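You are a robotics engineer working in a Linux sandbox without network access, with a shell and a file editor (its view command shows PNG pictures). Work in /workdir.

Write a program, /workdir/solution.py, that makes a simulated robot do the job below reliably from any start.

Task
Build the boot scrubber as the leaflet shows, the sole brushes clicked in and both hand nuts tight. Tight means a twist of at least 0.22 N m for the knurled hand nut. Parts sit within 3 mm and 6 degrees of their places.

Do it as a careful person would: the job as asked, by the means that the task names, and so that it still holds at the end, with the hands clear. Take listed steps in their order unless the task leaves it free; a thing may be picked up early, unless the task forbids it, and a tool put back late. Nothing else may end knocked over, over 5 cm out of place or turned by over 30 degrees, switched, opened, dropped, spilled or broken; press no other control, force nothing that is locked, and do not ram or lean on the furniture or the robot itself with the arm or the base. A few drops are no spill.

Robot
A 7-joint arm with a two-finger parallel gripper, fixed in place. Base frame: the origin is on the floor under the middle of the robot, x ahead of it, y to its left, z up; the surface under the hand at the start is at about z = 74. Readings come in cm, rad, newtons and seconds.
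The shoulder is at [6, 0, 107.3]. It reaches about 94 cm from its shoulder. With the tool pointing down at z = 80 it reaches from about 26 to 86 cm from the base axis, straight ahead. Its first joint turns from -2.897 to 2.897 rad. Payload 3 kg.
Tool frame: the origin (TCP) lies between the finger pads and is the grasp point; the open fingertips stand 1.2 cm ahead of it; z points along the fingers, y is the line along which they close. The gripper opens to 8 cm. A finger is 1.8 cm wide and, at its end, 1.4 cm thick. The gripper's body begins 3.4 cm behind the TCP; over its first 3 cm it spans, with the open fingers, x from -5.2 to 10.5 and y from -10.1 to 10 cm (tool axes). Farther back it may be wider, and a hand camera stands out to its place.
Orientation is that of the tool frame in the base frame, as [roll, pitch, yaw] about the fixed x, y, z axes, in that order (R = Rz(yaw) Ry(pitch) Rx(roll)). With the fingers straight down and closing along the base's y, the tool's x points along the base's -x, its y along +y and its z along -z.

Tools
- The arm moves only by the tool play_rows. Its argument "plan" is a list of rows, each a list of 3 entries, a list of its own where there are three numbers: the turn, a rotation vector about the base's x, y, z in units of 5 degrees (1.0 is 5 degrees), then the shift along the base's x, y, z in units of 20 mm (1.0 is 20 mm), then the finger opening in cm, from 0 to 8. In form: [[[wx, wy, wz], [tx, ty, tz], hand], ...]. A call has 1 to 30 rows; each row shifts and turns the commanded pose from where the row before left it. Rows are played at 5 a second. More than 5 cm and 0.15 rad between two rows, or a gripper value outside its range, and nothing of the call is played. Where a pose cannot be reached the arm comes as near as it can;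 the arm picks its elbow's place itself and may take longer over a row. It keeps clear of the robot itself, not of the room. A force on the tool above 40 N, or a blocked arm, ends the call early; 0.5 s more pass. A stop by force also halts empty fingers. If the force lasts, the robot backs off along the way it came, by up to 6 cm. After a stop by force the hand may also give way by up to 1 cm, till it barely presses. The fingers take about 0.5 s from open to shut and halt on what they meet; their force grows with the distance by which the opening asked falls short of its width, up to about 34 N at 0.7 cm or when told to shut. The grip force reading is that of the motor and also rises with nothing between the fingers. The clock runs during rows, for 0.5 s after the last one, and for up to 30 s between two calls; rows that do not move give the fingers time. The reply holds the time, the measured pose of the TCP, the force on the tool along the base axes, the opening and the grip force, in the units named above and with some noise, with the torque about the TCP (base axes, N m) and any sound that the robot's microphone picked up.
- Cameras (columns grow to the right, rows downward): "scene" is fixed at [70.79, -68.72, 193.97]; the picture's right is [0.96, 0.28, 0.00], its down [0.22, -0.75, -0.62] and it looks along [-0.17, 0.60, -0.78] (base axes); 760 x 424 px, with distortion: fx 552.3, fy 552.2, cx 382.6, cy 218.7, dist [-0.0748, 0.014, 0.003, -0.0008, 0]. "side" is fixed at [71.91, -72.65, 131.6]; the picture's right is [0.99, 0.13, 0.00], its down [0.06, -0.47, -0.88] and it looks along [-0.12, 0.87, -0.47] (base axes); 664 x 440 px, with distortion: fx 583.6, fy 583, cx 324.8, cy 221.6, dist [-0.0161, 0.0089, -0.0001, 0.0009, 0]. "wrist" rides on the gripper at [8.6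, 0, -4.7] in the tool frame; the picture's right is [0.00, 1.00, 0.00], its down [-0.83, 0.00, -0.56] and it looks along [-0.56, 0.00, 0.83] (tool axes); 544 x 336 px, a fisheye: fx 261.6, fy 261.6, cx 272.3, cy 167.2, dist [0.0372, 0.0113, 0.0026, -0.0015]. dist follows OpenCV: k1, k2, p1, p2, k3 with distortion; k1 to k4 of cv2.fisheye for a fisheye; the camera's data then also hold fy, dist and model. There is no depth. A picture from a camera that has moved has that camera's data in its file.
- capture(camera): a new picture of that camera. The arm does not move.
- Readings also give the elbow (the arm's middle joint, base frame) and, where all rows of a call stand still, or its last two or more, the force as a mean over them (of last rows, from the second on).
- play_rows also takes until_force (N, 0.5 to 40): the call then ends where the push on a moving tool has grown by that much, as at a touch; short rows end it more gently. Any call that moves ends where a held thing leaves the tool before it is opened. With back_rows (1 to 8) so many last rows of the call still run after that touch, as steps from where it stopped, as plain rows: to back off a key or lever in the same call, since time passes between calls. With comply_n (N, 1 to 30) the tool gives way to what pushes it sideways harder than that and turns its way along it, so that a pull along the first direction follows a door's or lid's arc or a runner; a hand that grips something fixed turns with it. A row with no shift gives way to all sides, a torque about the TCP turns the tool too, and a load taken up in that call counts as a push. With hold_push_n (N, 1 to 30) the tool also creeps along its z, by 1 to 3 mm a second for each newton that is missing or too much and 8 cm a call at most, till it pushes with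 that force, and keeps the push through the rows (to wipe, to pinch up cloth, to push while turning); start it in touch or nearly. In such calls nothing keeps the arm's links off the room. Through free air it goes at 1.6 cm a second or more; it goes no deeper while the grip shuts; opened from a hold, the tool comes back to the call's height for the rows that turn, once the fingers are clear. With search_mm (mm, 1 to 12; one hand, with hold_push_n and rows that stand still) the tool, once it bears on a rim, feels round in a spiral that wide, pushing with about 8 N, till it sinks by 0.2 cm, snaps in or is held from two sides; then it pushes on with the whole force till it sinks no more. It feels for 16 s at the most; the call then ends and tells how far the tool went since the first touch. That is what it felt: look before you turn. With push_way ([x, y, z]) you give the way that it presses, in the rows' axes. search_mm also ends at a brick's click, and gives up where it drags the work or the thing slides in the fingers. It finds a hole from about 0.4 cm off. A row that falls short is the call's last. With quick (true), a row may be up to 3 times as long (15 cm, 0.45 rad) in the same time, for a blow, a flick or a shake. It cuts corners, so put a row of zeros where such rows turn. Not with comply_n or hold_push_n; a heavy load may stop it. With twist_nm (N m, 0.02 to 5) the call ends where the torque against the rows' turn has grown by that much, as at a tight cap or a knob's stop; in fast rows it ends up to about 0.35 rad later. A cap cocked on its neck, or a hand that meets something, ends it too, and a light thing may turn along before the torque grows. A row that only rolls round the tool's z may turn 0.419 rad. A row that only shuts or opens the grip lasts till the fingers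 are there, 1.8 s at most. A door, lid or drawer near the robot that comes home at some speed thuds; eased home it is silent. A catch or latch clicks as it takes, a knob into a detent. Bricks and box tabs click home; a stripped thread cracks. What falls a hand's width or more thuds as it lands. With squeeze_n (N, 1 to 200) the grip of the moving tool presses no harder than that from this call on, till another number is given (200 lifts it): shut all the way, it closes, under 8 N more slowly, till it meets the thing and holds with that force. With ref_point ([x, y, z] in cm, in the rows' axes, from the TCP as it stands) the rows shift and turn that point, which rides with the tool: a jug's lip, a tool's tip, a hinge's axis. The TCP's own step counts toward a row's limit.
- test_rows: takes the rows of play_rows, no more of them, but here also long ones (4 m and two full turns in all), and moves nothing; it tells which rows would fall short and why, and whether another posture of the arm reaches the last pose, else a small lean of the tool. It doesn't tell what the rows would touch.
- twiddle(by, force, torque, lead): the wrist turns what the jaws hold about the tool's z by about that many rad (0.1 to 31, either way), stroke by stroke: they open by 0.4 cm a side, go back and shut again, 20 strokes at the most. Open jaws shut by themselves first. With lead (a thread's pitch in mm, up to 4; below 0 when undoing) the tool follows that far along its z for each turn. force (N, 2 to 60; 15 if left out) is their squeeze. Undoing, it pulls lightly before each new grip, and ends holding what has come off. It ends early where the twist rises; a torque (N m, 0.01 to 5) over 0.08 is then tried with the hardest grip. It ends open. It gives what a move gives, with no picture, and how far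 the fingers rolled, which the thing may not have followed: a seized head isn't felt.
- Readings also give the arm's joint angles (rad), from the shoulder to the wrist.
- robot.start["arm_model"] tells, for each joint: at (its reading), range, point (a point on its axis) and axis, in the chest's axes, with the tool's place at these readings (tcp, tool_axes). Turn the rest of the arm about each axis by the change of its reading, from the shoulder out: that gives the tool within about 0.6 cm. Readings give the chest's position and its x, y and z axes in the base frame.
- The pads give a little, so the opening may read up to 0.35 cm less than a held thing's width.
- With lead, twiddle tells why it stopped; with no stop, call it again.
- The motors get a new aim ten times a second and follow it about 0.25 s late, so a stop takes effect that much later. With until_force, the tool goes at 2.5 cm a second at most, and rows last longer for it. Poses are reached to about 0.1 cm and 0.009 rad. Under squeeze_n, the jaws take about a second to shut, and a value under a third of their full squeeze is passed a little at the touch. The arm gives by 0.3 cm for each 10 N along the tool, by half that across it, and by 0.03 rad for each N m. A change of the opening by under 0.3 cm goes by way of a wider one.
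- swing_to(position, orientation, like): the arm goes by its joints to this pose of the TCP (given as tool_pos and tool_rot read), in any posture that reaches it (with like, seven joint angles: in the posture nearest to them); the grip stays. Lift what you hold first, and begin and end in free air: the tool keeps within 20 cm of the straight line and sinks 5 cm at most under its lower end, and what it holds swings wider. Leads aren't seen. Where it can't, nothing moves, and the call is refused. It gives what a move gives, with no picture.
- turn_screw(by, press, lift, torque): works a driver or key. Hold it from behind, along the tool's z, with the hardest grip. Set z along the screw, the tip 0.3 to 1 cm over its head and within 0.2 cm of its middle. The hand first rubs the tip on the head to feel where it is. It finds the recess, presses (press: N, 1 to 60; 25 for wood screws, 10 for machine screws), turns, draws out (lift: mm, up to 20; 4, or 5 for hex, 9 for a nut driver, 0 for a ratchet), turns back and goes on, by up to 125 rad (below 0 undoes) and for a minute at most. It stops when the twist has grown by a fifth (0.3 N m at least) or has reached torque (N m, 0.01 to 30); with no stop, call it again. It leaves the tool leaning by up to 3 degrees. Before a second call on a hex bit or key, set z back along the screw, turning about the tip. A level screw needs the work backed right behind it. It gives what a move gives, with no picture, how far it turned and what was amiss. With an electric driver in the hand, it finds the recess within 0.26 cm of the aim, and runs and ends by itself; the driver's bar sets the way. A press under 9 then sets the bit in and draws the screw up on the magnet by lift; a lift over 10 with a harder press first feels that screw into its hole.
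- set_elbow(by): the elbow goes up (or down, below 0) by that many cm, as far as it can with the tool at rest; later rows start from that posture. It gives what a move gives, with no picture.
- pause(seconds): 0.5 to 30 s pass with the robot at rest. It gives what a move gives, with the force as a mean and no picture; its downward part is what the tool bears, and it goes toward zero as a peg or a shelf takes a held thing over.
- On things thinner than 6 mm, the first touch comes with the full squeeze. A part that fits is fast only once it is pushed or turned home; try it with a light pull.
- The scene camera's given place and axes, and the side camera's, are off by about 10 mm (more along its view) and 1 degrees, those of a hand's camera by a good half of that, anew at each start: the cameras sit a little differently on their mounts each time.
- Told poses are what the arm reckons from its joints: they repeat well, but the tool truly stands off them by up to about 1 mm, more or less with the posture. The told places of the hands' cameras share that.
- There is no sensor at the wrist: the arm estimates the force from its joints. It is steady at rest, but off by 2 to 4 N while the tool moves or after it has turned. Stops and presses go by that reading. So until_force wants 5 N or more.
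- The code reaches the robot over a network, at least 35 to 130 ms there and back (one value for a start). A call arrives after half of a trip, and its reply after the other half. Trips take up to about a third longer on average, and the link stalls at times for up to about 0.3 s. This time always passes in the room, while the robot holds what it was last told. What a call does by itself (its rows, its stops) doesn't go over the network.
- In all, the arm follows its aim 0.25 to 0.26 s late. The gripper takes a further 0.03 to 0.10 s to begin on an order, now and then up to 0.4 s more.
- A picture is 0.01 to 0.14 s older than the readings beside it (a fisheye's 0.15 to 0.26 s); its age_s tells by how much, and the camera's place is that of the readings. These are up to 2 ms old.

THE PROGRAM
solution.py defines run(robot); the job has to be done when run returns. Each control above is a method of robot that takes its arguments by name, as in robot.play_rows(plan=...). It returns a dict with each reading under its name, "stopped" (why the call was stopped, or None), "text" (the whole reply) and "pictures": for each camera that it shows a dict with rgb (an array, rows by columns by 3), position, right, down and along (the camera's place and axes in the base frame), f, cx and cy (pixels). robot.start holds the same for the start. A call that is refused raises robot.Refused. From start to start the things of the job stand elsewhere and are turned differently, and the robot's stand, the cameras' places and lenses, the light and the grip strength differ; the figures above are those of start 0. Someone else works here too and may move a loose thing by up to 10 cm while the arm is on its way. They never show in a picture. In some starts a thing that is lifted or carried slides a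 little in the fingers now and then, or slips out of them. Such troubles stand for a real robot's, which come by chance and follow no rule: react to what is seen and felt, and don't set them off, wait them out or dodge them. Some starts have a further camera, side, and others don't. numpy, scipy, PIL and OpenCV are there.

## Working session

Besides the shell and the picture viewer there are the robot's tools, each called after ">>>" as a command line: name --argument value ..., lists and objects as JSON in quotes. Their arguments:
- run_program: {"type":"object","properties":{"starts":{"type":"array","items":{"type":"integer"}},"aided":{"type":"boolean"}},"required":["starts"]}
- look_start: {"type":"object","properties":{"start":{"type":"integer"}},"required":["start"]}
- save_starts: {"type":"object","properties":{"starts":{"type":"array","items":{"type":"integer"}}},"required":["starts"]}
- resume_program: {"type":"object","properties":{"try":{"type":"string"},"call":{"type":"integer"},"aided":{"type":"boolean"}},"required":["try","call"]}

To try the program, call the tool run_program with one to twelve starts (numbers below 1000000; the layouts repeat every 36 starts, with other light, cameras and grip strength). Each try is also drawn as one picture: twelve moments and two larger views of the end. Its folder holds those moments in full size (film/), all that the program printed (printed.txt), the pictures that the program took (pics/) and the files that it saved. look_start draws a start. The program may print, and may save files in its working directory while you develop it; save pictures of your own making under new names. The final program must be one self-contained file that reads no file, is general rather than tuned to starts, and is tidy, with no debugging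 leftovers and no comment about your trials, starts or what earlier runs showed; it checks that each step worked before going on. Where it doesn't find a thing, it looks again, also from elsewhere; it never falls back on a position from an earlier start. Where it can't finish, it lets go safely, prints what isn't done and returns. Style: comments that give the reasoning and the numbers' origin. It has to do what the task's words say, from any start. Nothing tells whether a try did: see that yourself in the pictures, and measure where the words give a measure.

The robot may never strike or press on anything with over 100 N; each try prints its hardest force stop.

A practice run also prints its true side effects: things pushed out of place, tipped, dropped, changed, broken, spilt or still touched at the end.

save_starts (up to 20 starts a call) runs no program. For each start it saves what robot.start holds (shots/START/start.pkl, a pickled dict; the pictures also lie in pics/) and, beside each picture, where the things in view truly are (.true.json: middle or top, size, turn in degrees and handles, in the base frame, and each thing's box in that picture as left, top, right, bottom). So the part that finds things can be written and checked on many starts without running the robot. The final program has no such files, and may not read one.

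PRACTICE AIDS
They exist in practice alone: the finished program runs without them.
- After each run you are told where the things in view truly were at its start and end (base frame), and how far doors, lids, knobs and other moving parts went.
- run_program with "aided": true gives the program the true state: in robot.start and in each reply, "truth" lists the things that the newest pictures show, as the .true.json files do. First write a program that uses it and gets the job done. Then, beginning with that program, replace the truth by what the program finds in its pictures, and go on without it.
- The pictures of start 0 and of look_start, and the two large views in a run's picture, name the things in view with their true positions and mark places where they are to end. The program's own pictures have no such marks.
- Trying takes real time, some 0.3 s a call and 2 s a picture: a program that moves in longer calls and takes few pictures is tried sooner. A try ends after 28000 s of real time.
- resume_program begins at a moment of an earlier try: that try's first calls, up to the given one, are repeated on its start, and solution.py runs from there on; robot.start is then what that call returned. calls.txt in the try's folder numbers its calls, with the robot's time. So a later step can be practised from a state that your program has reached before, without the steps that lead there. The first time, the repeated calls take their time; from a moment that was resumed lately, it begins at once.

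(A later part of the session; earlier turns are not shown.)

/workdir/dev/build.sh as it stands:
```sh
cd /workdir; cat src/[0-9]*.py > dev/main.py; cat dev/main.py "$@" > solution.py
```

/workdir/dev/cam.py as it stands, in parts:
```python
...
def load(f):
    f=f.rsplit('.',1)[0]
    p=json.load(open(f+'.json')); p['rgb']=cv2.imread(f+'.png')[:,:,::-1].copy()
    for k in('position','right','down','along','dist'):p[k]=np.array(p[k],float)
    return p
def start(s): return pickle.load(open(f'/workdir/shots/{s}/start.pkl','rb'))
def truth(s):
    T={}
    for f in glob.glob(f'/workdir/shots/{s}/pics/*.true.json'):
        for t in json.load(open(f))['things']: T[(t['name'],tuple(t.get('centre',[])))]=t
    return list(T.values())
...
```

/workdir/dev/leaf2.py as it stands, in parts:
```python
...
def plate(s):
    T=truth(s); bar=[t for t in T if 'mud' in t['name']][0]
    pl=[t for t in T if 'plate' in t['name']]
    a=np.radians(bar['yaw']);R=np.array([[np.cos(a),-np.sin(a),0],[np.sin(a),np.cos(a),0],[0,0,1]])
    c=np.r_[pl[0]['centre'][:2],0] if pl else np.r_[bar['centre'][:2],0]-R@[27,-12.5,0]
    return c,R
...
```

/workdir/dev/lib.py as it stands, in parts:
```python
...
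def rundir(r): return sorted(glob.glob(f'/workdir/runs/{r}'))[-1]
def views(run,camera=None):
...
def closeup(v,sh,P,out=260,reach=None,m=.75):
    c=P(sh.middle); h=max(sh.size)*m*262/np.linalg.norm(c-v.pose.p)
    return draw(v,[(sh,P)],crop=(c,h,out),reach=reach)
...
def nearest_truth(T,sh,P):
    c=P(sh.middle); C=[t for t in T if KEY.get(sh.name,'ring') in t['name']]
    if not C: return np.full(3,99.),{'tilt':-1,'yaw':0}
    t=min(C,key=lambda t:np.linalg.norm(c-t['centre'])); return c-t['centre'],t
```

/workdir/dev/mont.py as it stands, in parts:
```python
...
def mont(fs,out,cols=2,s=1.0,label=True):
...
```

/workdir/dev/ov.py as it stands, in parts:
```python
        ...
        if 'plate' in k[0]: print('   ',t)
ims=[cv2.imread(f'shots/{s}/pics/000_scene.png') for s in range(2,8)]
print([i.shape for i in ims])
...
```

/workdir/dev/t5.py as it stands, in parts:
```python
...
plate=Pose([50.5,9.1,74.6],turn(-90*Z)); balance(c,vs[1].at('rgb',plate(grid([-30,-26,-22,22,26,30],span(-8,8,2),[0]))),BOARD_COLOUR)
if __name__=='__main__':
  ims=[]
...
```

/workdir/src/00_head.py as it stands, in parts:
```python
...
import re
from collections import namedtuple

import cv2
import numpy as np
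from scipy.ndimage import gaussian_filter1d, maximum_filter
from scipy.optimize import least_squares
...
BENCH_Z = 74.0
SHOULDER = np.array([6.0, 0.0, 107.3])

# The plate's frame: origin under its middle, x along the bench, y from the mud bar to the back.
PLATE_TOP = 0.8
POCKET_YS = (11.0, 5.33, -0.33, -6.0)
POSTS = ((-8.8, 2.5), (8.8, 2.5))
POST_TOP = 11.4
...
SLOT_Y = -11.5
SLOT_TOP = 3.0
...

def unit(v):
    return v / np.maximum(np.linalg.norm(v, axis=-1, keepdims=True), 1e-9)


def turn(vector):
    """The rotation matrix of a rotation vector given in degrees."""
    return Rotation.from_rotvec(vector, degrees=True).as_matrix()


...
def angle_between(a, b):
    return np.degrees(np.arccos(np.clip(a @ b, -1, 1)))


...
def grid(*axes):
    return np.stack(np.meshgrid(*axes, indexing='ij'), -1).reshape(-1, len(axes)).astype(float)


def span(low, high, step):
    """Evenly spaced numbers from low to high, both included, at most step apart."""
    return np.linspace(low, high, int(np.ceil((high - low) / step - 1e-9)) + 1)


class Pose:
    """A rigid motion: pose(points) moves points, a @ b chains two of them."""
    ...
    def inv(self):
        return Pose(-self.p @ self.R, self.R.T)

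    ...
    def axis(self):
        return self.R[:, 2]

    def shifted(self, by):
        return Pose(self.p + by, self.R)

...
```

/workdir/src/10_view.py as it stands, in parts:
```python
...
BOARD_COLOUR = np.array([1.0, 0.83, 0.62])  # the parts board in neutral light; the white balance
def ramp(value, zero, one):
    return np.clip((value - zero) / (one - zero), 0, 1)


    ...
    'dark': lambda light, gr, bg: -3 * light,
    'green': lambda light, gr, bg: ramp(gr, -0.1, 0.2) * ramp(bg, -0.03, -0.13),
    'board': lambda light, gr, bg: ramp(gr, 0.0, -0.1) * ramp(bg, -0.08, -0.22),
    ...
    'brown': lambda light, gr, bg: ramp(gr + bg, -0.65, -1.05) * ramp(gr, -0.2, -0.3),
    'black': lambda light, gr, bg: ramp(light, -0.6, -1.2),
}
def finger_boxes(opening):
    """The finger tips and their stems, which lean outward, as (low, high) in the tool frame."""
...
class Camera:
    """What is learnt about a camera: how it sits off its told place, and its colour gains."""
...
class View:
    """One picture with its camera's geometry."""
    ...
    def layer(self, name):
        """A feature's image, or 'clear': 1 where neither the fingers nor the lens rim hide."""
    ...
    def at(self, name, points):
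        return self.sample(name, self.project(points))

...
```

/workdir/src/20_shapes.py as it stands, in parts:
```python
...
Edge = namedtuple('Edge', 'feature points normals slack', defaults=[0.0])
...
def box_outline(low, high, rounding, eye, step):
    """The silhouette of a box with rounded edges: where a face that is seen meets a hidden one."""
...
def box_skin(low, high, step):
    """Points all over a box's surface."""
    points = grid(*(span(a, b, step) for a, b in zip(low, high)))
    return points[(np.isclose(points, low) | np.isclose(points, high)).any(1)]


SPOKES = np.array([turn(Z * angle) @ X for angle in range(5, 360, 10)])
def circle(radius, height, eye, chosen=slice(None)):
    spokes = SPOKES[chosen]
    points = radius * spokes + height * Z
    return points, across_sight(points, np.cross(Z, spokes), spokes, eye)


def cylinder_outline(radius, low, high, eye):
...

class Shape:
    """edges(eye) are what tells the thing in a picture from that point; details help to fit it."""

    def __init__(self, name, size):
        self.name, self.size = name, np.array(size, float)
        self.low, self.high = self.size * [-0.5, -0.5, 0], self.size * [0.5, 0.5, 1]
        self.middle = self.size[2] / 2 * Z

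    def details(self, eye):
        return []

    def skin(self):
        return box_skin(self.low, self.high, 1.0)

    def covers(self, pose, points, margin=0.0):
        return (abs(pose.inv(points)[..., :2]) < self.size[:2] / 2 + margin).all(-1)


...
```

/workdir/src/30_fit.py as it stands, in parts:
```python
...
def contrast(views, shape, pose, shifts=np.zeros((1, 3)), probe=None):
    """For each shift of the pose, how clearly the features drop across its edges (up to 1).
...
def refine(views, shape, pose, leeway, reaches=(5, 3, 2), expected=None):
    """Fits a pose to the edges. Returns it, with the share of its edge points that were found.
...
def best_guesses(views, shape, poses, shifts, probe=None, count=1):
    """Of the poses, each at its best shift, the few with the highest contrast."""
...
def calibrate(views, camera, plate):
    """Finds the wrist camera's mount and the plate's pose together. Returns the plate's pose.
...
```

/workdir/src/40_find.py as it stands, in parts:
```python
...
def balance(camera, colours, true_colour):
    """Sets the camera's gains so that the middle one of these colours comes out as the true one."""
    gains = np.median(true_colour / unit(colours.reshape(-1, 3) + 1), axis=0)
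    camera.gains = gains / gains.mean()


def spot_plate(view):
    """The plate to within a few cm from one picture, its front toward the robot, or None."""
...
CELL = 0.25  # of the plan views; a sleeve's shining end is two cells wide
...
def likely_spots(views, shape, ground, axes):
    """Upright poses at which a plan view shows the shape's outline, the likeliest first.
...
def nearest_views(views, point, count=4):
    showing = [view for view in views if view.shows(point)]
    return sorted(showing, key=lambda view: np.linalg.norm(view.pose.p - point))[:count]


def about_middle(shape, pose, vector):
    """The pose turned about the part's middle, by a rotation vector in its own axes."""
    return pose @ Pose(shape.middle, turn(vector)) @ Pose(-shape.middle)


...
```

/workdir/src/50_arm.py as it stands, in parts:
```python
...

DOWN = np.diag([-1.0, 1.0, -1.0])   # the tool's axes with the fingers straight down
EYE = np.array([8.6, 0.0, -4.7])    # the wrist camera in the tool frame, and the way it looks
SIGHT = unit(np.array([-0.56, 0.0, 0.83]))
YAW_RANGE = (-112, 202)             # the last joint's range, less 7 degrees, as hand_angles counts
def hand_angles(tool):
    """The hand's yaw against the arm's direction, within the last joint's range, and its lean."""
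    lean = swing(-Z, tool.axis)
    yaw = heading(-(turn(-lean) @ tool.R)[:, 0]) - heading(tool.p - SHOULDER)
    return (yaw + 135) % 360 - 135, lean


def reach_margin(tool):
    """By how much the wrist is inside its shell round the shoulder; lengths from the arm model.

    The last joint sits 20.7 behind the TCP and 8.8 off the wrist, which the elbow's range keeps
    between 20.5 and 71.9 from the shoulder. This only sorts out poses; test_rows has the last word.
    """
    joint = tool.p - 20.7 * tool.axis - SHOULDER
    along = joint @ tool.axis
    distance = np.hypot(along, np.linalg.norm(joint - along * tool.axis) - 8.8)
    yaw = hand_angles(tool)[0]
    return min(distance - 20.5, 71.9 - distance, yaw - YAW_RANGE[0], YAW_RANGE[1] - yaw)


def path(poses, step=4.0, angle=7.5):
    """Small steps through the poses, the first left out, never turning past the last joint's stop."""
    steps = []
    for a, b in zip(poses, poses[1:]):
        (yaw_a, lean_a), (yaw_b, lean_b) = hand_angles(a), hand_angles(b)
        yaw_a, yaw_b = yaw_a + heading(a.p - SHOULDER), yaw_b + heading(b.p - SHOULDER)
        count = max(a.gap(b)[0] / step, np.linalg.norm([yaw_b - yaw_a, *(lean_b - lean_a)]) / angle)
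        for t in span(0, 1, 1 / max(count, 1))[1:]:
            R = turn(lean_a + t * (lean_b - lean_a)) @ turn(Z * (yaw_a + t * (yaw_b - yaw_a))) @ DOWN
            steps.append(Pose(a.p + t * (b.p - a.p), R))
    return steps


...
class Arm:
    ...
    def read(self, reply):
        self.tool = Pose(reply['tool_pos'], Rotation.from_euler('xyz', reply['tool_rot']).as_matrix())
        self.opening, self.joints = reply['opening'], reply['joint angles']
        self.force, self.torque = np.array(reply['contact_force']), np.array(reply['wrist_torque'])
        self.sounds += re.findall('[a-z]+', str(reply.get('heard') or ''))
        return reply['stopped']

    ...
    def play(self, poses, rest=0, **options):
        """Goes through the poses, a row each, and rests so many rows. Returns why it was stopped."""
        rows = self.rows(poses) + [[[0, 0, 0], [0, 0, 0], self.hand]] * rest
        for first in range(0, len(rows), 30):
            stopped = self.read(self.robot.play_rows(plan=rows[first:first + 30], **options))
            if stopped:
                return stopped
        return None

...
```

View /workdir/view/a.png

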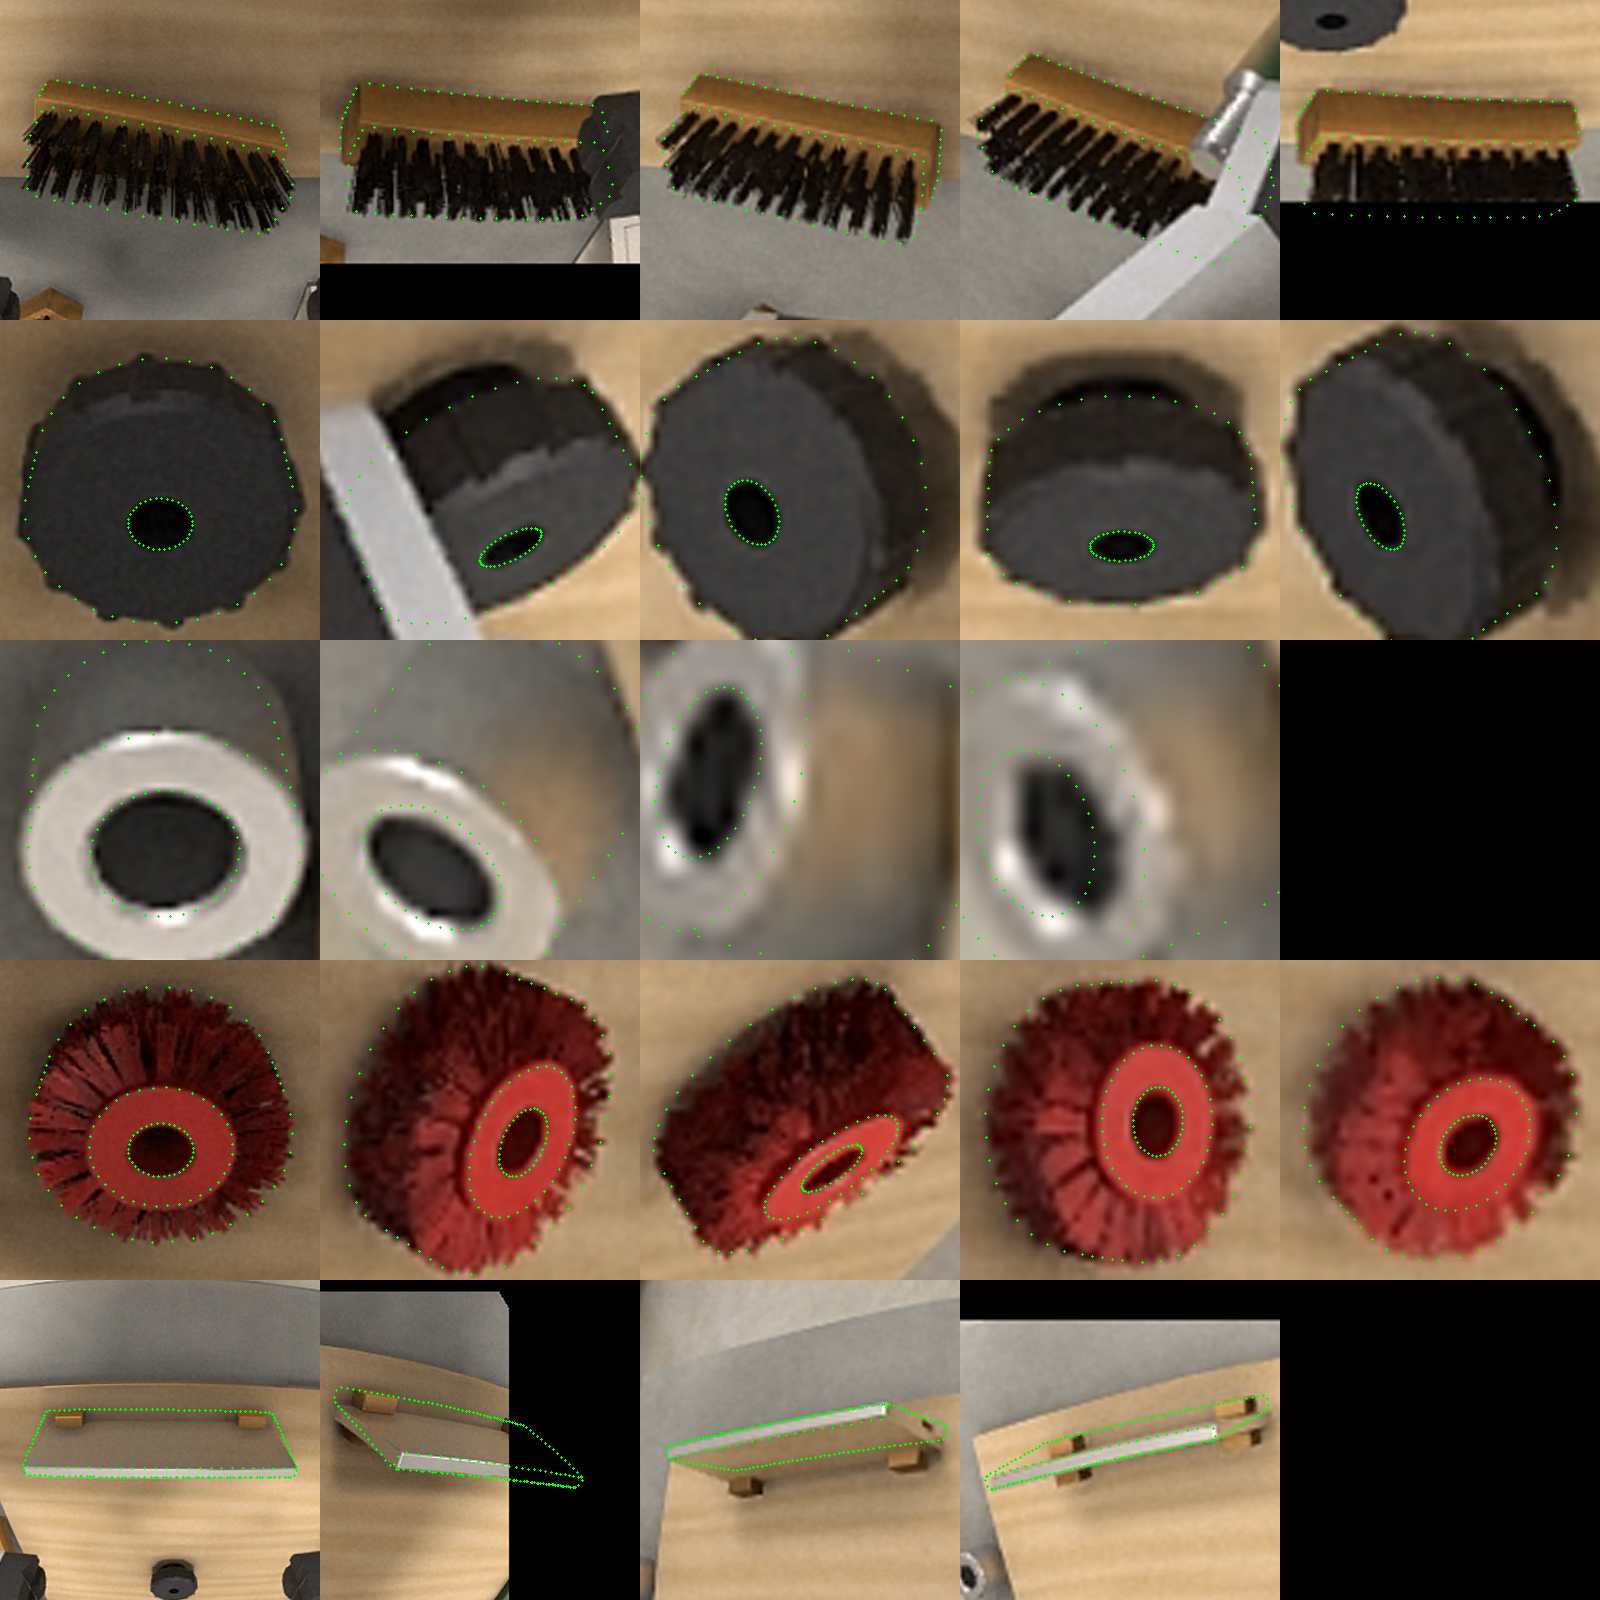

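```bash
cd /workdir; python3 - <<'EOF'
s=open('src/10_view.py').read()
s=s.replace("""    'green':""","""    'steel': lambda light, gr, bg: 3 * (light - np.hypot(gr, bg)),
    'grey': lambda light, gr, bg: -3 * light - 2 * np.hypot(gr, bg),
    'green':""")
open('src/10_view.py','w').write(s)

s=open('src/00_head.py').read()
s=s.replace("SHOULDER = np.array([6.0, 0.0, 107.3])\n","SHOULDER = np.array([6.0, 0.0, 107.3])\nDOWN = np.diag([-1.0, 1.0, -1.0])  # the tool's axes with the fingers straight down\n")
open('src/00_head.py','w').write(s)

s=open('src/20_shapes.py').read()
s=s[:s.index("class Shape:")]+'''def beside_cylinder(points, eye, radius, low, high):
    """Which lines of sight through the points pass by a cylinder on the z axis."""
    lines = points[:, None] + unit(points - eye)[:, None] * span(-3, 3, 0.2)[:, None]
    inside = (np.hypot(lines[..., 0], lines[..., 1]) < radius) & (low < lines[..., 2]) & (lines[..., 2] < high)
    return ~inside.any(1)


# A way to hold a part: the tool's pose in the part's frame, and how much it is to be avoided.
Grip = namedtuple('Grip', 'pose cost')
PITCHES = (-20, -10, 0, 10, 20, 30, 38, 46)  # about the closing line; above 0 the camera goes up


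def pitched(place, pitch, cost=0.0, roll=0):
    """A camera that hangs low sees little of the part's top, so that way costs twice as much."""
    pose = Pose(place, turn(X * roll) @ turn(Y * pitch) @ DOWN)
    return Grip(pose, cost + max(pitch, -2 * pitch) / 20)


class Shape:
    """edges(eye) are what tells the thing in a picture from that point; details help to fit it.

    Loose parts also have: level, the height of their outline as seen from above; probe, about half
    the width of their narrowest patch of colour; yaws, the turns in which they look different;
    spins, the turns that leave them as they are; tilts, by which they may lean on a step.
    """

    def __init__(self, name, size):
        self.name, self.size = name, np.array(size, float)
        self.low, self.high = self.size * [-0.5, -0.5, 0], self.size * [0.5, 0.5, 1]
        self.width, self.height, self.middle = size[1], size[2], size[2] / 2 * Z

    def details(self, eye):
        return []

    @cached_property
    def skin(self):
        return box_skin(self.low, self.high, 0.8)

    def covers(self, pose, points, margin=0.0):
        return (abs(pose.inv(points)[..., :2]) < self.size[:2] / 2 + margin).all(-1)


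class Slab(Shape):
    def __init__(self, name, size, feature, rounding, step):
        super().__init__(name, size)
        self.feature, self.rounding, self.step = feature, rounding, step

    def edges(self, eye):
        return [Edge(self.feature, *box_outline(self.low, self.high, self.rounding, eye, self.step))]


class Round(Shape):
    """A part that goes on a post."""
    yaws, spins = (0,), range(0, 360, 15)

    def __init__(self, name, diameter, height, grip_height):
        super().__init__(name, (diameter, diameter, height))
        self.radius = diameter / 2
        self.grips = [pitched((grip_height + rise) * Z, pitch, rise)
                      for pitch in PITCHES for rise in (0, 0.35)]

    @cached_property
    def skin(self):
        return np.concatenate([self.radius * share * SPOKES[::2] + z * Z
                               for share in (0.35, 0.7, 1) for z in span(0, self.height, 1.2)])

    def end_circle(self, feature, radius, eye):
        return Edge(feature, *circle(radius, self.height * (eye[2] > self.height / 2), eye))


class Sleeve(Round):
    """Polished steel: its end shines, its side mirrors the bench."""
    level, probe, tilts = 2.0, 0.28, (14, 19, 24, 30)

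    def edges(self, eye):
        return [self.end_circle('steel', self.radius, eye), self.end_circle('dark', 0.63, eye)]

    def details(self, eye):
        return [Edge(None, *cylinder_outline(self.radius, 0, self.height, eye), 0.04)]


class Ring(Round):
    """A flat hub in a wheel of bristles."""
    level, probe, tilts = 1.5, 0.6, (6, 9, 12)

    def __init__(self, colour):
        super().__init__(colour + ' ring', 5.8, 2.4, 2.0)
        self.colour = colour

    def edges(self, eye):
        return [Edge(self.colour, *cylinder_outline(2.8, 0.2, self.height - 0.2, eye), 0.15)]

    def details(self, eye):
        return [self.end_circle('bright', 1.5, eye), self.end_circle('dark', 0.68, eye)]


class Nut(Round):
    """A knurled head on a narrower collar."""
    level, probe, tilts = 1.6, 0.4, (12, 19, 26, 33, 40, 48)
    head, collar = (1.82, 0.8, 2.1), (1.2, 0.0, 0.8)

    def edges(self, eye):
        edges = []
        for piece, other in itertools.permutations((self.head, self.collar)):
            points, normals = cylinder_outline(*piece, eye)
            outer = beside_cylinder(points, eye, *other)
            edges.append(Edge('grey', points[outer], normals[outer], 0.04))
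        return edges

    def details(self, eye):
        return [self.end_circle('dark', 0.42, eye)]

    @cached_property
    def skin(self):
        return np.concatenate([radius * share * SPOKES[::2] + z * Z for share in (0.35, 0.7, 1)
                               for radius, *ends in (self.head, self.collar) for z in ends])


class Brush(Shape):
    """A wooden block with black bristles."""
    level, probe, yaws, spins, tilts = 2.2, 0.5, range(0, 180, 10), (0, 180), (4, 7, 11, 15, 21)
    block = 1.6
    # The fingertips take the wood 0.9 above its foot, clear of the pocket's rim. The rolled
    # grips only serve to fetch a brush in from the edge of the arm's reach.
    grips = [pitched((along, 0, 2.1 + abs(roll) / 50), pitch, abs(along) / 3 + abs(roll) / 4, roll)
             for along in (-3, -1.5, 0, 1.5, 3) for pitch in PITCHES for roll in (-26, -14, 0, 14, 26)]

    def edges(self, eye):
        points, normals = box_outline(self.low, [*self.high[:2], self.block], 0.15, eye, 0.4)
        bare = points[:, 2] < self.block - 0.3
        tufts, outward = box_outline([-4.6, -1.25, self.block], [4.6, 1.25, 3.7], 0, eye, 0.7)
        return [Edge('brown', points[bare], normals[bare]), Edge('black', tufts, outward, 0.25)]


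class Bar(Shape):
    """Polished steel: its upper edge shines, its faces mirror the bench."""
    level, probe, yaws, spins, tilts = 4.5, 0.27, range(0, 180, 3), (0, 180), ()
    grips = [pitched(3.7 * Z, pitch) for pitch in PITCHES[:5]]

    def edges(self, eye):
        return [Edge('steel', *box_outline([*self.low[:2], self.height], self.high, 0, eye, 0.3))]

    def details(self, eye):
        return [Edge(None, *box_outline(self.low, self.high, 0, eye, 0.3), 0.04)]


PLATE = Slab('plate', (24, 27, PLATE_TOP), 'green', 0.2, 0.6)
BOARD = Slab('parts board', (78, 30, 0.6), 'board', 0.15, 1.5)
LEAFLET = Slab('leaflet', (42, 29.7, 0.2), 'bright', 0.0, 2.5)  # A3, leaning back by 30 degrees
BRUSH = Brush('sole brush', (9.8, 3.0, 3.8))
BAR = Bar('mud bar', (13.0, 0.6, 4.5))
SLEEVE = Sleeve('spacer sleeve', 2.56, 2.0, 1.7)
NUT = Nut('hand nut', 3.7, 2.1, 1.8)
RINGS = [Ring(colour) for colour in ('red', 'blue', 'yellow')]


def leaflet_steps():
    """Each part with its seat in the plate's frame, in the leaflet's order."""
    steps = [(BRUSH, Pose((0, y, PLATE_TOP))) for y in POCKET_YS]
    height = PLATE_TOP
    for shape in [SLEEVE, *RINGS, NUT]:
        steps += [(shape, Pose((*post, height))) for post in POSTS]
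        height += shape.height
    return steps + [(BAR, Pose((0, SLOT_Y, PLATE_TOP)))]


STEPS = leaflet_steps()


'''
open('src/20_shapes.py','w').write(s)
s=open('src/00_head.py').read()
s=s.replace("from collections import namedtuple\n","from collections import namedtuple\nfrom functools import cached_property\n")
open('src/00_head.py','w').write(s)

s=open('src/40_find.py').read()
s=s[:s.index("def about_middle")]+'''def about(point, vector):
    """The motion that turns things about a point by a rotation vector."""
    return Pose(point, turn(vector)) @ Pose(-point)


def best_fit(views, shape, starts, leeway, reaches=(4, 3, 2)):
    """The best of the fits from several starts, as (merit, pose). A faultless fit has merit 1."""
    fits = [refine(views, shape, start, np.array(leeway), reaches) for start in starts]
    return max((((share + contrast(views, shape, pose)[0]) / 2, pose) for pose, share in fits), key=first)


def fit_held(view, shape, expected):
    """The part in the fingers, as (merit, pose). It can only slide and turn between the pads."""
    tool = view.tool
    poses = [about(tool.p, tool.R[:, 1] * pitch) @ expected for pitch in range(-24, 25, 6)]
    shifts = grid(span(-1.4, 1.4, 0.2), [0], span(-0.6, 1.0, 0.2)) @ tool.R.T
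    starts = [expected] + best_guesses([view], shape, poses, shifts, shape.probe / 2, count=3)
    return best_fit([view], shape, starts, (0.4, 0.1, 0.3, 0.4, 4, 0.4), (10, 6, 3))


'''
open('src/40_find.py','w').write(s)
s=open('src/00_head.py').read()
s=s.replace("def unit(v):","def first(entry):\n    return entry[0]\n\n\ndef unit(v):")
open('src/00_head.py','w').write(s)

s=open('src/50_arm.py').read()
s=s.replace("DOWN = np.diag([-1.0, 1.0, -1.0])   # the tool's axes with the fingers straight down\n","")
a=s.index("def reach_margin"); b=s.index("def path(")
s=s[:a]+'''def wrist(tool):
    """By the arm's model, the last joint sits 20.7 behind the TCP and 8.8 beyond the wrist."""
    joint = tool.p - 20.7 * tool.axis
    back = SHOULDER - joint
    return joint + 8.8 * unit(back - (back @ tool.axis) * tool.axis)


def forearm(tool):
    """A frame at the wrist with x toward the raised elbow; the links are 32.7 and 39.3 long."""
    back = SHOULDER - wrist(tool)
    distance, side = np.linalg.norm(back), unit(np.cross(back, Z))
    rise = np.arccos(np.clip((distance ** 2 + 39.3 ** 2 - 32.7 ** 2) / (2 * 39.3 * distance), -1, 1))
    along = turn(side * np.degrees(rise)) @ unit(back)
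    return Pose(wrist(tool), np.column_stack([along, side, np.cross(along, side)]))


def reach_margin(tool):
    """The elbow's range keeps the wrist 20.5 to 71.9 from the shoulder. How much is to spare?

    This only sorts out poses beforehand; test_rows has the last word.
    """
    distance, yaw = np.linalg.norm(wrist(tool) - SHOULDER), hand_angles(tool)[0]
    return min(distance - 20.5, 71.9 - distance, yaw - YAW_RANGE[0], YAW_RANGE[1] - yaw)


'''+s[b:]
s=s.replace("for first in range(0, len(rows), 30):","for start in range(0, len(rows), 30):").replace("rows[first:first + 30]","rows[start:start + 30]")
open('src/50_arm.py','w').write(s)
EOF
cat > src/60_bench.py <<'EOF'
# ---------------------------------------------------------------------------------------------
# What is known of the bench, and where the hand has room
# ---------------------------------------------------------------------------------------------

Part = namedtuple('Part', 'shape pose views')  # a loose part and the pictures that show it there
Held = namedtuple('Held', 'shape pose')        # a part in the fingers, in the tool's frame

HAND_BOXES = [
    ((-3.2, -10.1, -10.3), (3.2, 10.1, -3.4)),  # palm
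    ((-5.2, -1.5, -10.3), (10.5, 1.5, -3.4)),   # camera and its stalk
    ((-6.5, -6.5, -26.0), (6.5, 6.5, -10.3)),   # last link
]
FOREARM_BOX = ((-6, -12, -6), (39, 12, 6))


def box_distance(points, boxes):
    """The distance of the nearest point from the boxes; below zero where one is inside."""
    boxes = np.array(boxes)
    out = np.maximum(boxes[:, 0] - points[:, None], points[:, None] - boxes[:, 1])
    return (np.linalg.norm(np.maximum(out, 0), axis=2) + np.minimum(out.max(2), 0)).min(initial=99)


class Bench:
    def __init__(self, plate):
        self.plate, self.board = plate, plate.shifted(-BOARD.height * Z)
        self.leaflet = None
        self.loose = []   # Parts
        self.fitted = []  # entries of STEPS

    def ground(self, points, margin=0.0):
        """The height of the bench, board or plate under the points."""
        return (self.board.p[2] + BOARD.height * BOARD.covers(self.board, points, margin)
                + PLATE_TOP * PLATE.covers(self.plate, points, margin))

    def resting(self, shape, pose):
        skin = pose(shape.skin)
        return pose.shifted(Z * (self.ground(skin) - skin[:, 2]).max())

    def obstacles(self, without=None):
        """Points on everything that stands up from the ground."""
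        own = [box_skin((x - 0.55, y - 0.55, 0), (x + 0.55, y + 0.55, POST_TOP), 1.1) for x, y in POSTS]
        own += [box_skin((x - 1.2, SLOT_Y - 1.2, 0), (x + 1.2, SLOT_Y + 1.2, SLOT_TOP), 1.2) for x in (-6, 6)]
        own += [seat(shape.skin) for shape, seat in self.fitted]
        points = [self.plate(np.concatenate(own))]
        for part in self.loose:
            if part is not without:
                points.append(part.pose(part.shape.skin))
                if part.shape is BAR:
                    points.append(part.pose(box_skin((-5.5, -1.3, 0), (5.5, 1.3, 1.3), 1.3)))  # holder
        if self.leaflet:
            card = self.leaflet(box_skin(LEAFLET.low - [0.5, 0.5, -0.2], LEAFLET.high + [0.5, 0.5, 0], 1.5))
            rims = card[abs(self.leaflet.inv(card)[:, 0]) > LEAFLET.high[0]]
            points += [card] + [rims - share * (rims[:, 2:] - BENCH_Z) * Z for share in span(0.1, 1, 0.1)]
        return np.concatenate(points)

    def room(self, tool, opening, obstacles, held=None):
        """The narrowest gap between the arm, with what it holds, and the things around."""
        near = tool.inv(obstacles[np.linalg.norm(obstacles - tool((0, 0, -10)), axis=1) < 22])
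        fingers = finger_boxes(opening)
        corners = tool(np.concatenate([grid(*zip(*box)) for box in fingers[::3] + HAND_BOXES]))
        above = corners[:, 2] - self.ground(corners, 0.3)
        # Heights are known better than places, so the fingertips' gap to the ground counts fourfold.
        gaps = [box_distance(near, fingers + HAND_BOXES), 4 * above[:16].min(), above[16:].min(),
                box_distance(forearm(tool).inv(obstacles), [FOREARM_BOX])]
        if held:
            gaps.append(box_distance(held.pose.inv(near), [(held.shape.low, held.shape.high)]))
        return min(gaps)

    def missing(self, shape):
        return sum(s is shape for s, _ in STEPS) - sum(entry[0] is shape for entry in self.fitted + self.loose)

    def taken(self, point):
        """Whether something known is at this spot already."""
        things = [part[:2] for part in self.loose] + [(s, self.plate @ seat) for s, seat in self.fitted]
        return any(shape.covers(pose, point, 0.4) for shape, pose in things)

    def fit_lying(self, views, shape, upright):
        """Fits a part that stands level or leans over the board's edge, as (merit, pose)."""
        shifts = grid(*[shape.probe * span(-2, 2, 0.7)] * 2, [0])
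        starts = best_guesses(views, shape, [upright], shifts)
        merit, pose = best_fit(views, shape, starts, (1, 1, 0.06, 0.3, 0.3, 10))
        around = self.ground(upright.p + (shape.high[0] + 0.5) * SPOKES)
        if np.ptp(around) > 0 and shape.tilts:
            hinge = unit(np.cross(around @ SPOKES, Z))
            poses = [self.resting(shape, about(upright(shape.level * Z), hinge * tilt) @ upright)
                     for tilt in shape.tilts]
            starts = best_guesses(views, shape, poses, shifts, count=2)
            leaning = best_fit(views, shape, starts, (1, 1, 0.12, 1.5, 1.5, 10))
            return max((merit, pose), leaning, key=first)
        return merit, pose

    def take_stock(self, views, low, high):
        """Finds the loose parts anew within a rectangle of the plate's frame."""
        xs, ys = np.arange(low[0], high[0], CELL), np.arange(low[1], high[1], CELL)
        ground = self.plate(grid(xs, ys, [0])).reshape(len(xs), len(ys), 3)
        ground[..., 2] = self.ground(ground)
        places = [self.plate.inv(part.pose.p)[:2] for part in self.loose]
        self.loose = [part for part, place in zip(self.loose, places)
                      if (place < np.add(low, 3)).any() or (place > np.add(high, -3)).any()]
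        # The plainest go first, so that a hub isn't taken for a sleeve, nor bristles for a nut.
        for shape in [*RINGS, BRUSH, BAR, NUT, SLEEVE]:
            if not self.missing(shape):
                continue
            fits = []
            for spot in likely_spots(views, shape, ground, self.plate.R):
                near = nearest_views(views, spot(shape.middle))
                tried = any(shape.covers(part.pose, spot.p) for _, part in fits)
                if near and not tried and not self.taken(spot.p):
                    merit, pose = self.fit_lying(near, shape, spot)
                    fits.append((merit, Part(shape, pose, near)))
                if len(fits) > self.missing(shape) + 2:
                    break
            note('stock', shape, fits)
            for merit, part in sorted(fits, key=first, reverse=True):
                if merit > shape.least_merit and self.missing(shape) and not self.taken(part.pose.p):
                    self.loose.append(part)


EOF
cat > src/05_dev.py <<'EOF'
NOTES = []
def note(*a): NOTES.append(a)


EOF
sed -i 's/^    def __init__(self, name, size):$/    least_merit = 0.4\n\n    def __init__(self, name, size):/' src/20_shapes.py
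cat > dev/t4.py <<'EOF'
from lib import *
import sys,re
def setup(run,n=10):
    s=int(re.search(r'start(\d+)',rundir(run)).group(1)); allv=views(run); vs=allv[:n]; c=vs[0].camera
    v=View(cam.load(rundir(run)+'/pics/000_scene.png'),Camera()); balance(v.camera,v.rgb,1.0); plate=spot_plate(v)
    balance(c,vs[0].at('rgb',plate(grid([-30,-26,-22,22,26,30],span(-8,8,2),[0]))),BOARD_COLOUR)
    B=Bench(calibrate(vs,c,spot_plate(vs[0])))
    return s,allv,B
if __name__=='__main__':
  for run in sys.argv[1:]:
    s,vs,B=setup(run); vs=vs[:10]; T=cam.truth(s%36); t=time.time(); main.NOTES.clear()
    B.take_stock(vs,(-60,-28),(54,42)); print(s,round(time.time()-t,1))
    for _,shp,fits in main.NOTES:
        o=[]
        for m,p in fits:
            e,tr=nearest_truth(T,shp,p.pose)
            o.append(f"{m:.2f}"+(f" z{e[2]:.2f} {angle_between(p.pose.axis,Z):.0f}/{tr['tilt']}" if np.linalg.norm(e)<1.5 else f' X{B.plate.inv(p.pose.p)[:2].round().astype(int)}'))
        print('  ',shp.name[:8],' | '.join(o))
EOF
sh dev/build.sh; cd dev; python3 t4.py 011_start{27,9,23,12}
```

```text
27 9.0
   red ring 0.96 z-0.09 6/7 | 0.97 z-0.12 0/0
   blue rin 0.97 z-0.14 0/0 | 0.91 z-0.09 0/0
   yellow r 0.97 z-0.09 0/0 | 0.91 z-0.05 4/0
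   sole bru 0.72 z-0.09 2/0 | 0.70 z-0.05 0/0 | 0.60 z0.13 11/0 | 0.67 z-0.13 2/0 | 0.12 X[-43  29] | 0.09 X[ -1 -27] | 0.09 X[ 16 -26]
   mud bar 0.86 z-0.03 0/0 | 0.24 X[39 -4] | 0.17 X[ 16 -25] | 0.13 X[-3 24]
   hand nut 0.78 z-0.19 38/48 | 0.39 X[-50  17] | 0.99 z0.04 0/0 | 0.52 X[ -6 -10] | 0.23 X[-4 30]
   spacer s 0.97 z-0.13 0/0 | 0.87 z-0.18 0/0 | 0.28 X[-51  16] | 0.15 X[  7 -21] | 0.19 X[  4 -20]
9 5.7
   red ring 0.98 z-0.09 0/0 | 0.94 z-0.06 0/0
   blue rin 0.92 z-0.17 9/12 | 0.92 z-0.10 0/0
   yellow r 0.87 z-0.09 8/9 | 0.91 z-0.17 6/8
   sole bru 0.58 z0.11 4/0 | 0.78 z-0.07 7/8 | 0.68 z-0.10 0/0 | 0.51 z-0.04 0/0 | 0.07 X[-26 -25] | 0.13 X[-39  41] | 0.11 X[-28 -21]
   mud bar 0.85 z-0.03 0/0 | 0.33 X[ 1 22] | 0.23 X[-28  34] | 0.05 X[-25 -23]
   hand nut 0.98 z-0.00 0/0 | 0.31 X[-50  17] | 0.90 z-0.02 0/0 | 0.51 X[ -6 -10] | 0.21 X[-26 -23]
   spacer s 0.85 z-0.16 0/0 | 0.82 z-0.07 0/0 | 0.21 X[-22 -20] | 0.28 X[31 15] | 0.27 X[-31 -20]
23 7.8
   red ring 0.89 z-0.12 7/9 | 0.92 z-0.13 0/0
   blue rin 0.97 z-0.12 0/0 | 0.97 z-0.08 0/0
   yellow r 0.91 z-0.07 0/0 | 0.83 z-0.06 7/7
   sole bru 0.56 z-0.07 0/0 | 0.69 z0.01 5/0 | 0.72 z-0.10 1/0 | 0.13 X[-46  26] | 0.31 z0.25 15/0 | 0.09 X[-52  17] | 0.09 X[54 -6]
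   mud bar 0.85 z-0.03 0/0 | 0.16 X[ 6 22] | 0.21 X[ 2 22] | 0.19 X[-4 23]
   hand nut 0.95 z-0.02 0/0 | 0.98 z-0.03 0/0 | 0.45 X[-52  17] | 0.52 X[ -6 -10] | 0.48 X[-17 -16]
   spacer s 0.92 z-0.22 0/0 | 0.96 z-0.14 0/0 | 0.32 X[-51  16] | 0.30 X[-55   7] | 0.44 X[ -6 -11]
12 7.5
   red ring 0.96 z-0.10 0/0 | 0.95 z-0.10 0/0
   blue rin 0.92 z-0.06 0/0 | 0.94 z-0.11 0/0
   yellow r 0.83 z-0.13 8/9 | 0.87 z-0.06 8/7
   sole bru 0.62 z-0.18 5/0 | 0.63 z-0.02 1/0 | 0.13 X[-39  40] | 0.43 z-0.02 9/7 | 0.57 z0.00 0/0 | 0.18 X[-27 -26] | 0.08 X[-45  27]
   mud bar 0.91 z0.03 0/0 | 0.50 X[-22  42] | 0.19 X[-10 -24] | 0.23 X[-16  23]
   hand nut 0.98 z0.01 0/0 | 0.93 z0.07 0/0 | 0.41 X[-30 -27] | 0.37 X[-50  17] | 0.52 X[ -6 -10]
   spacer s 0.67 z-0.01 0/0 | 0.95 z-0.16 0/0 | 0.43 X[ -6 -11] | 0.20 X[-10  35] | 0.23 X[-51  16]
```

```bash
cd /workdir/dev; cat > t6.py <<'EOF'
from t4 import *
ims=[]
for run in('011_start23','011_start12','011_start9'):
    s,vs,B=setup(run); T=cam.truth(s); main.NOTES.clear(); B.take_stock(vs,(-10,-28),(54,42))
    fits=[f for _,shp,f in main.NOTES if shp is BRUSH][0]
    m,p=sorted(fits,key=first)[-4]
    ims+=[closeup(v,BRUSH,p.pose,200,m=.7) for v in p.views]
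    for v in p.views:
        w=View(dict(v.picture,rgb=np.dstack([v.layer('brown'),v.layer('black')*0,v.layer('black')])*255),v.camera,v.tool,8); ims.append(closeup(w,BRUSH,p.pose,200,m=.7))
mont(ims,'a',8)
EOF
python3 t6.py
```

```text
(no output)
```

View /workdir/view/a.png

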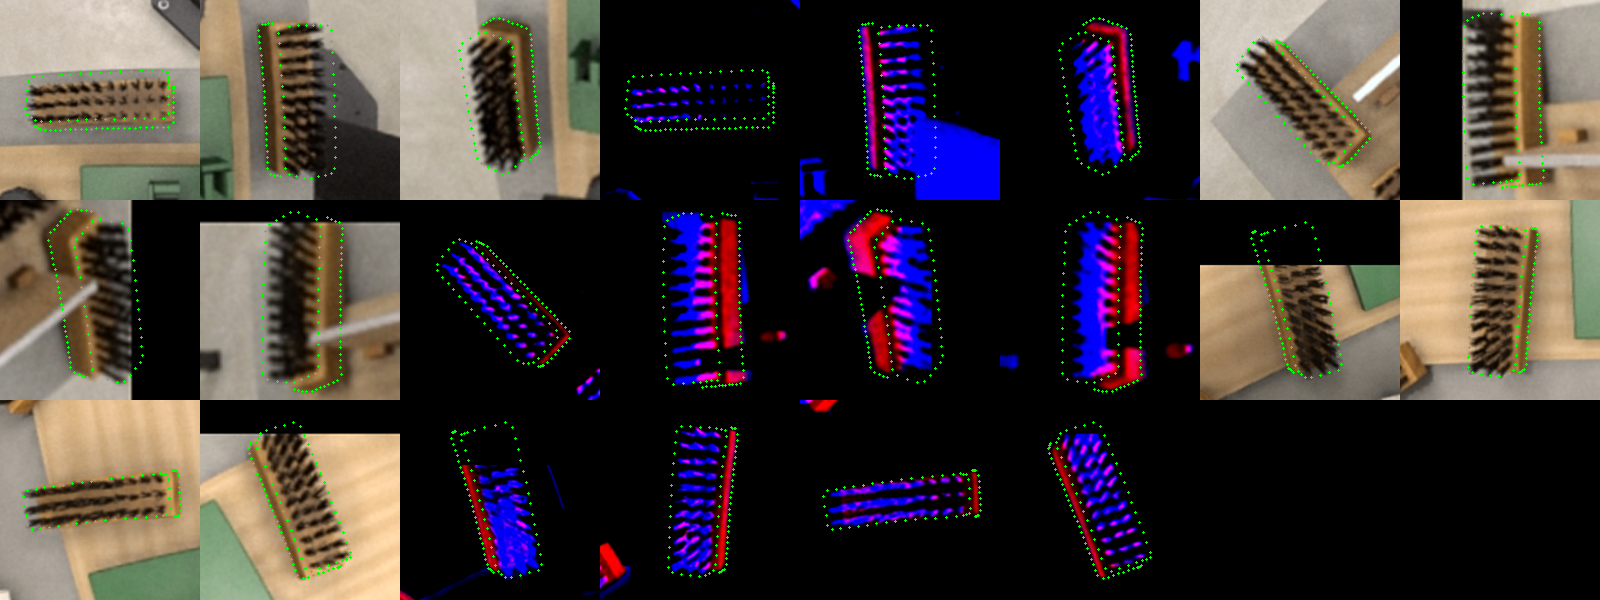

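```bash
cd /workdir; python3 - <<'EOF'
s=open('src/10_view.py').read()
s=s.replace("""ramp(light, -0.6, -1.2),""","""ramp(grey_opening(light, 7), -0.4, -0.9),  # gaps between tufts filled""")
open('src/10_view.py','w').write(s)
s=open('src/00_head.py').read()
s=s.replace("gaussian_filter1d, maximum_filter","gaussian_filter1d, grey_opening, maximum_filter")
open('src/00_head.py','w').write(s)
s=open('src/20_shapes.py').read()
s=s.replace("[-4.6, -1.25, self.block], [4.6, 1.25, 3.7]","[-4.5, -1.15, self.block], [4.5, 1.15, 3.55]")
open('src/20_shapes.py','w').write(s)
s=open('src/60_bench.py').read()
s=s.replace("""        if np.ptp(around) > 0 and shape.tilts:""","""        if shape.tilts and around.max() > self.ground(upright.p, -0.5):""")
s=s.replace("""        return any(shape.covers(pose, point, 0.4) for shape, pose in things)""","""        x, y, _ = self.plate.inv(point)
        at_slot = np.hypot(abs(x) - 6, y - SLOT_Y) < 2
        return at_slot or any(shape.covers(pose, point, 0.4) for shape, pose in things)""")
open('src/60_bench.py','w').write(s)
EOF
sh dev/build.sh; cd dev; python3 t4.py 011_start{27,9,23,12} | grep sole
```

```text
   sole bru 0.76 z-0.07 0/0 | 0.78 z-0.02 0/0 | 0.83 z-0.08 0/0 | 0.65 z0.07 4/0 | 0.16 X[-43  29] | 0.06 X[-48  16] | 0.16 X[14 28]
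   sole bru 0.85 z-0.05 0/0 | 0.70 z0.06 1/0 | 0.70 z-0.01 0/0 | 0.78 z0.07 9/8 | 0.05 X[-26 -25] | 0.11 X[-28 -21] | 0.14 X[-53  28]
   sole bru 0.78 z-0.05 0/0 | 0.49 z-0.05 0/0 | 0.71 z-0.05 0/0 | 0.18 X[-45  27] | 0.13 X[-49  16] | 0.77 z-0.06 0/0 | 0.28 X[54 -5]
   sole bru 0.58 z-0.01 8/7 | 0.70 z0.03 0/0 | 0.70 z-0.04 2/0 | 0.14 X[-39  40] | 0.70 z-0.08 0/0 | 0.38 X[35 -3] | 0.15 X[ 6 30]
```

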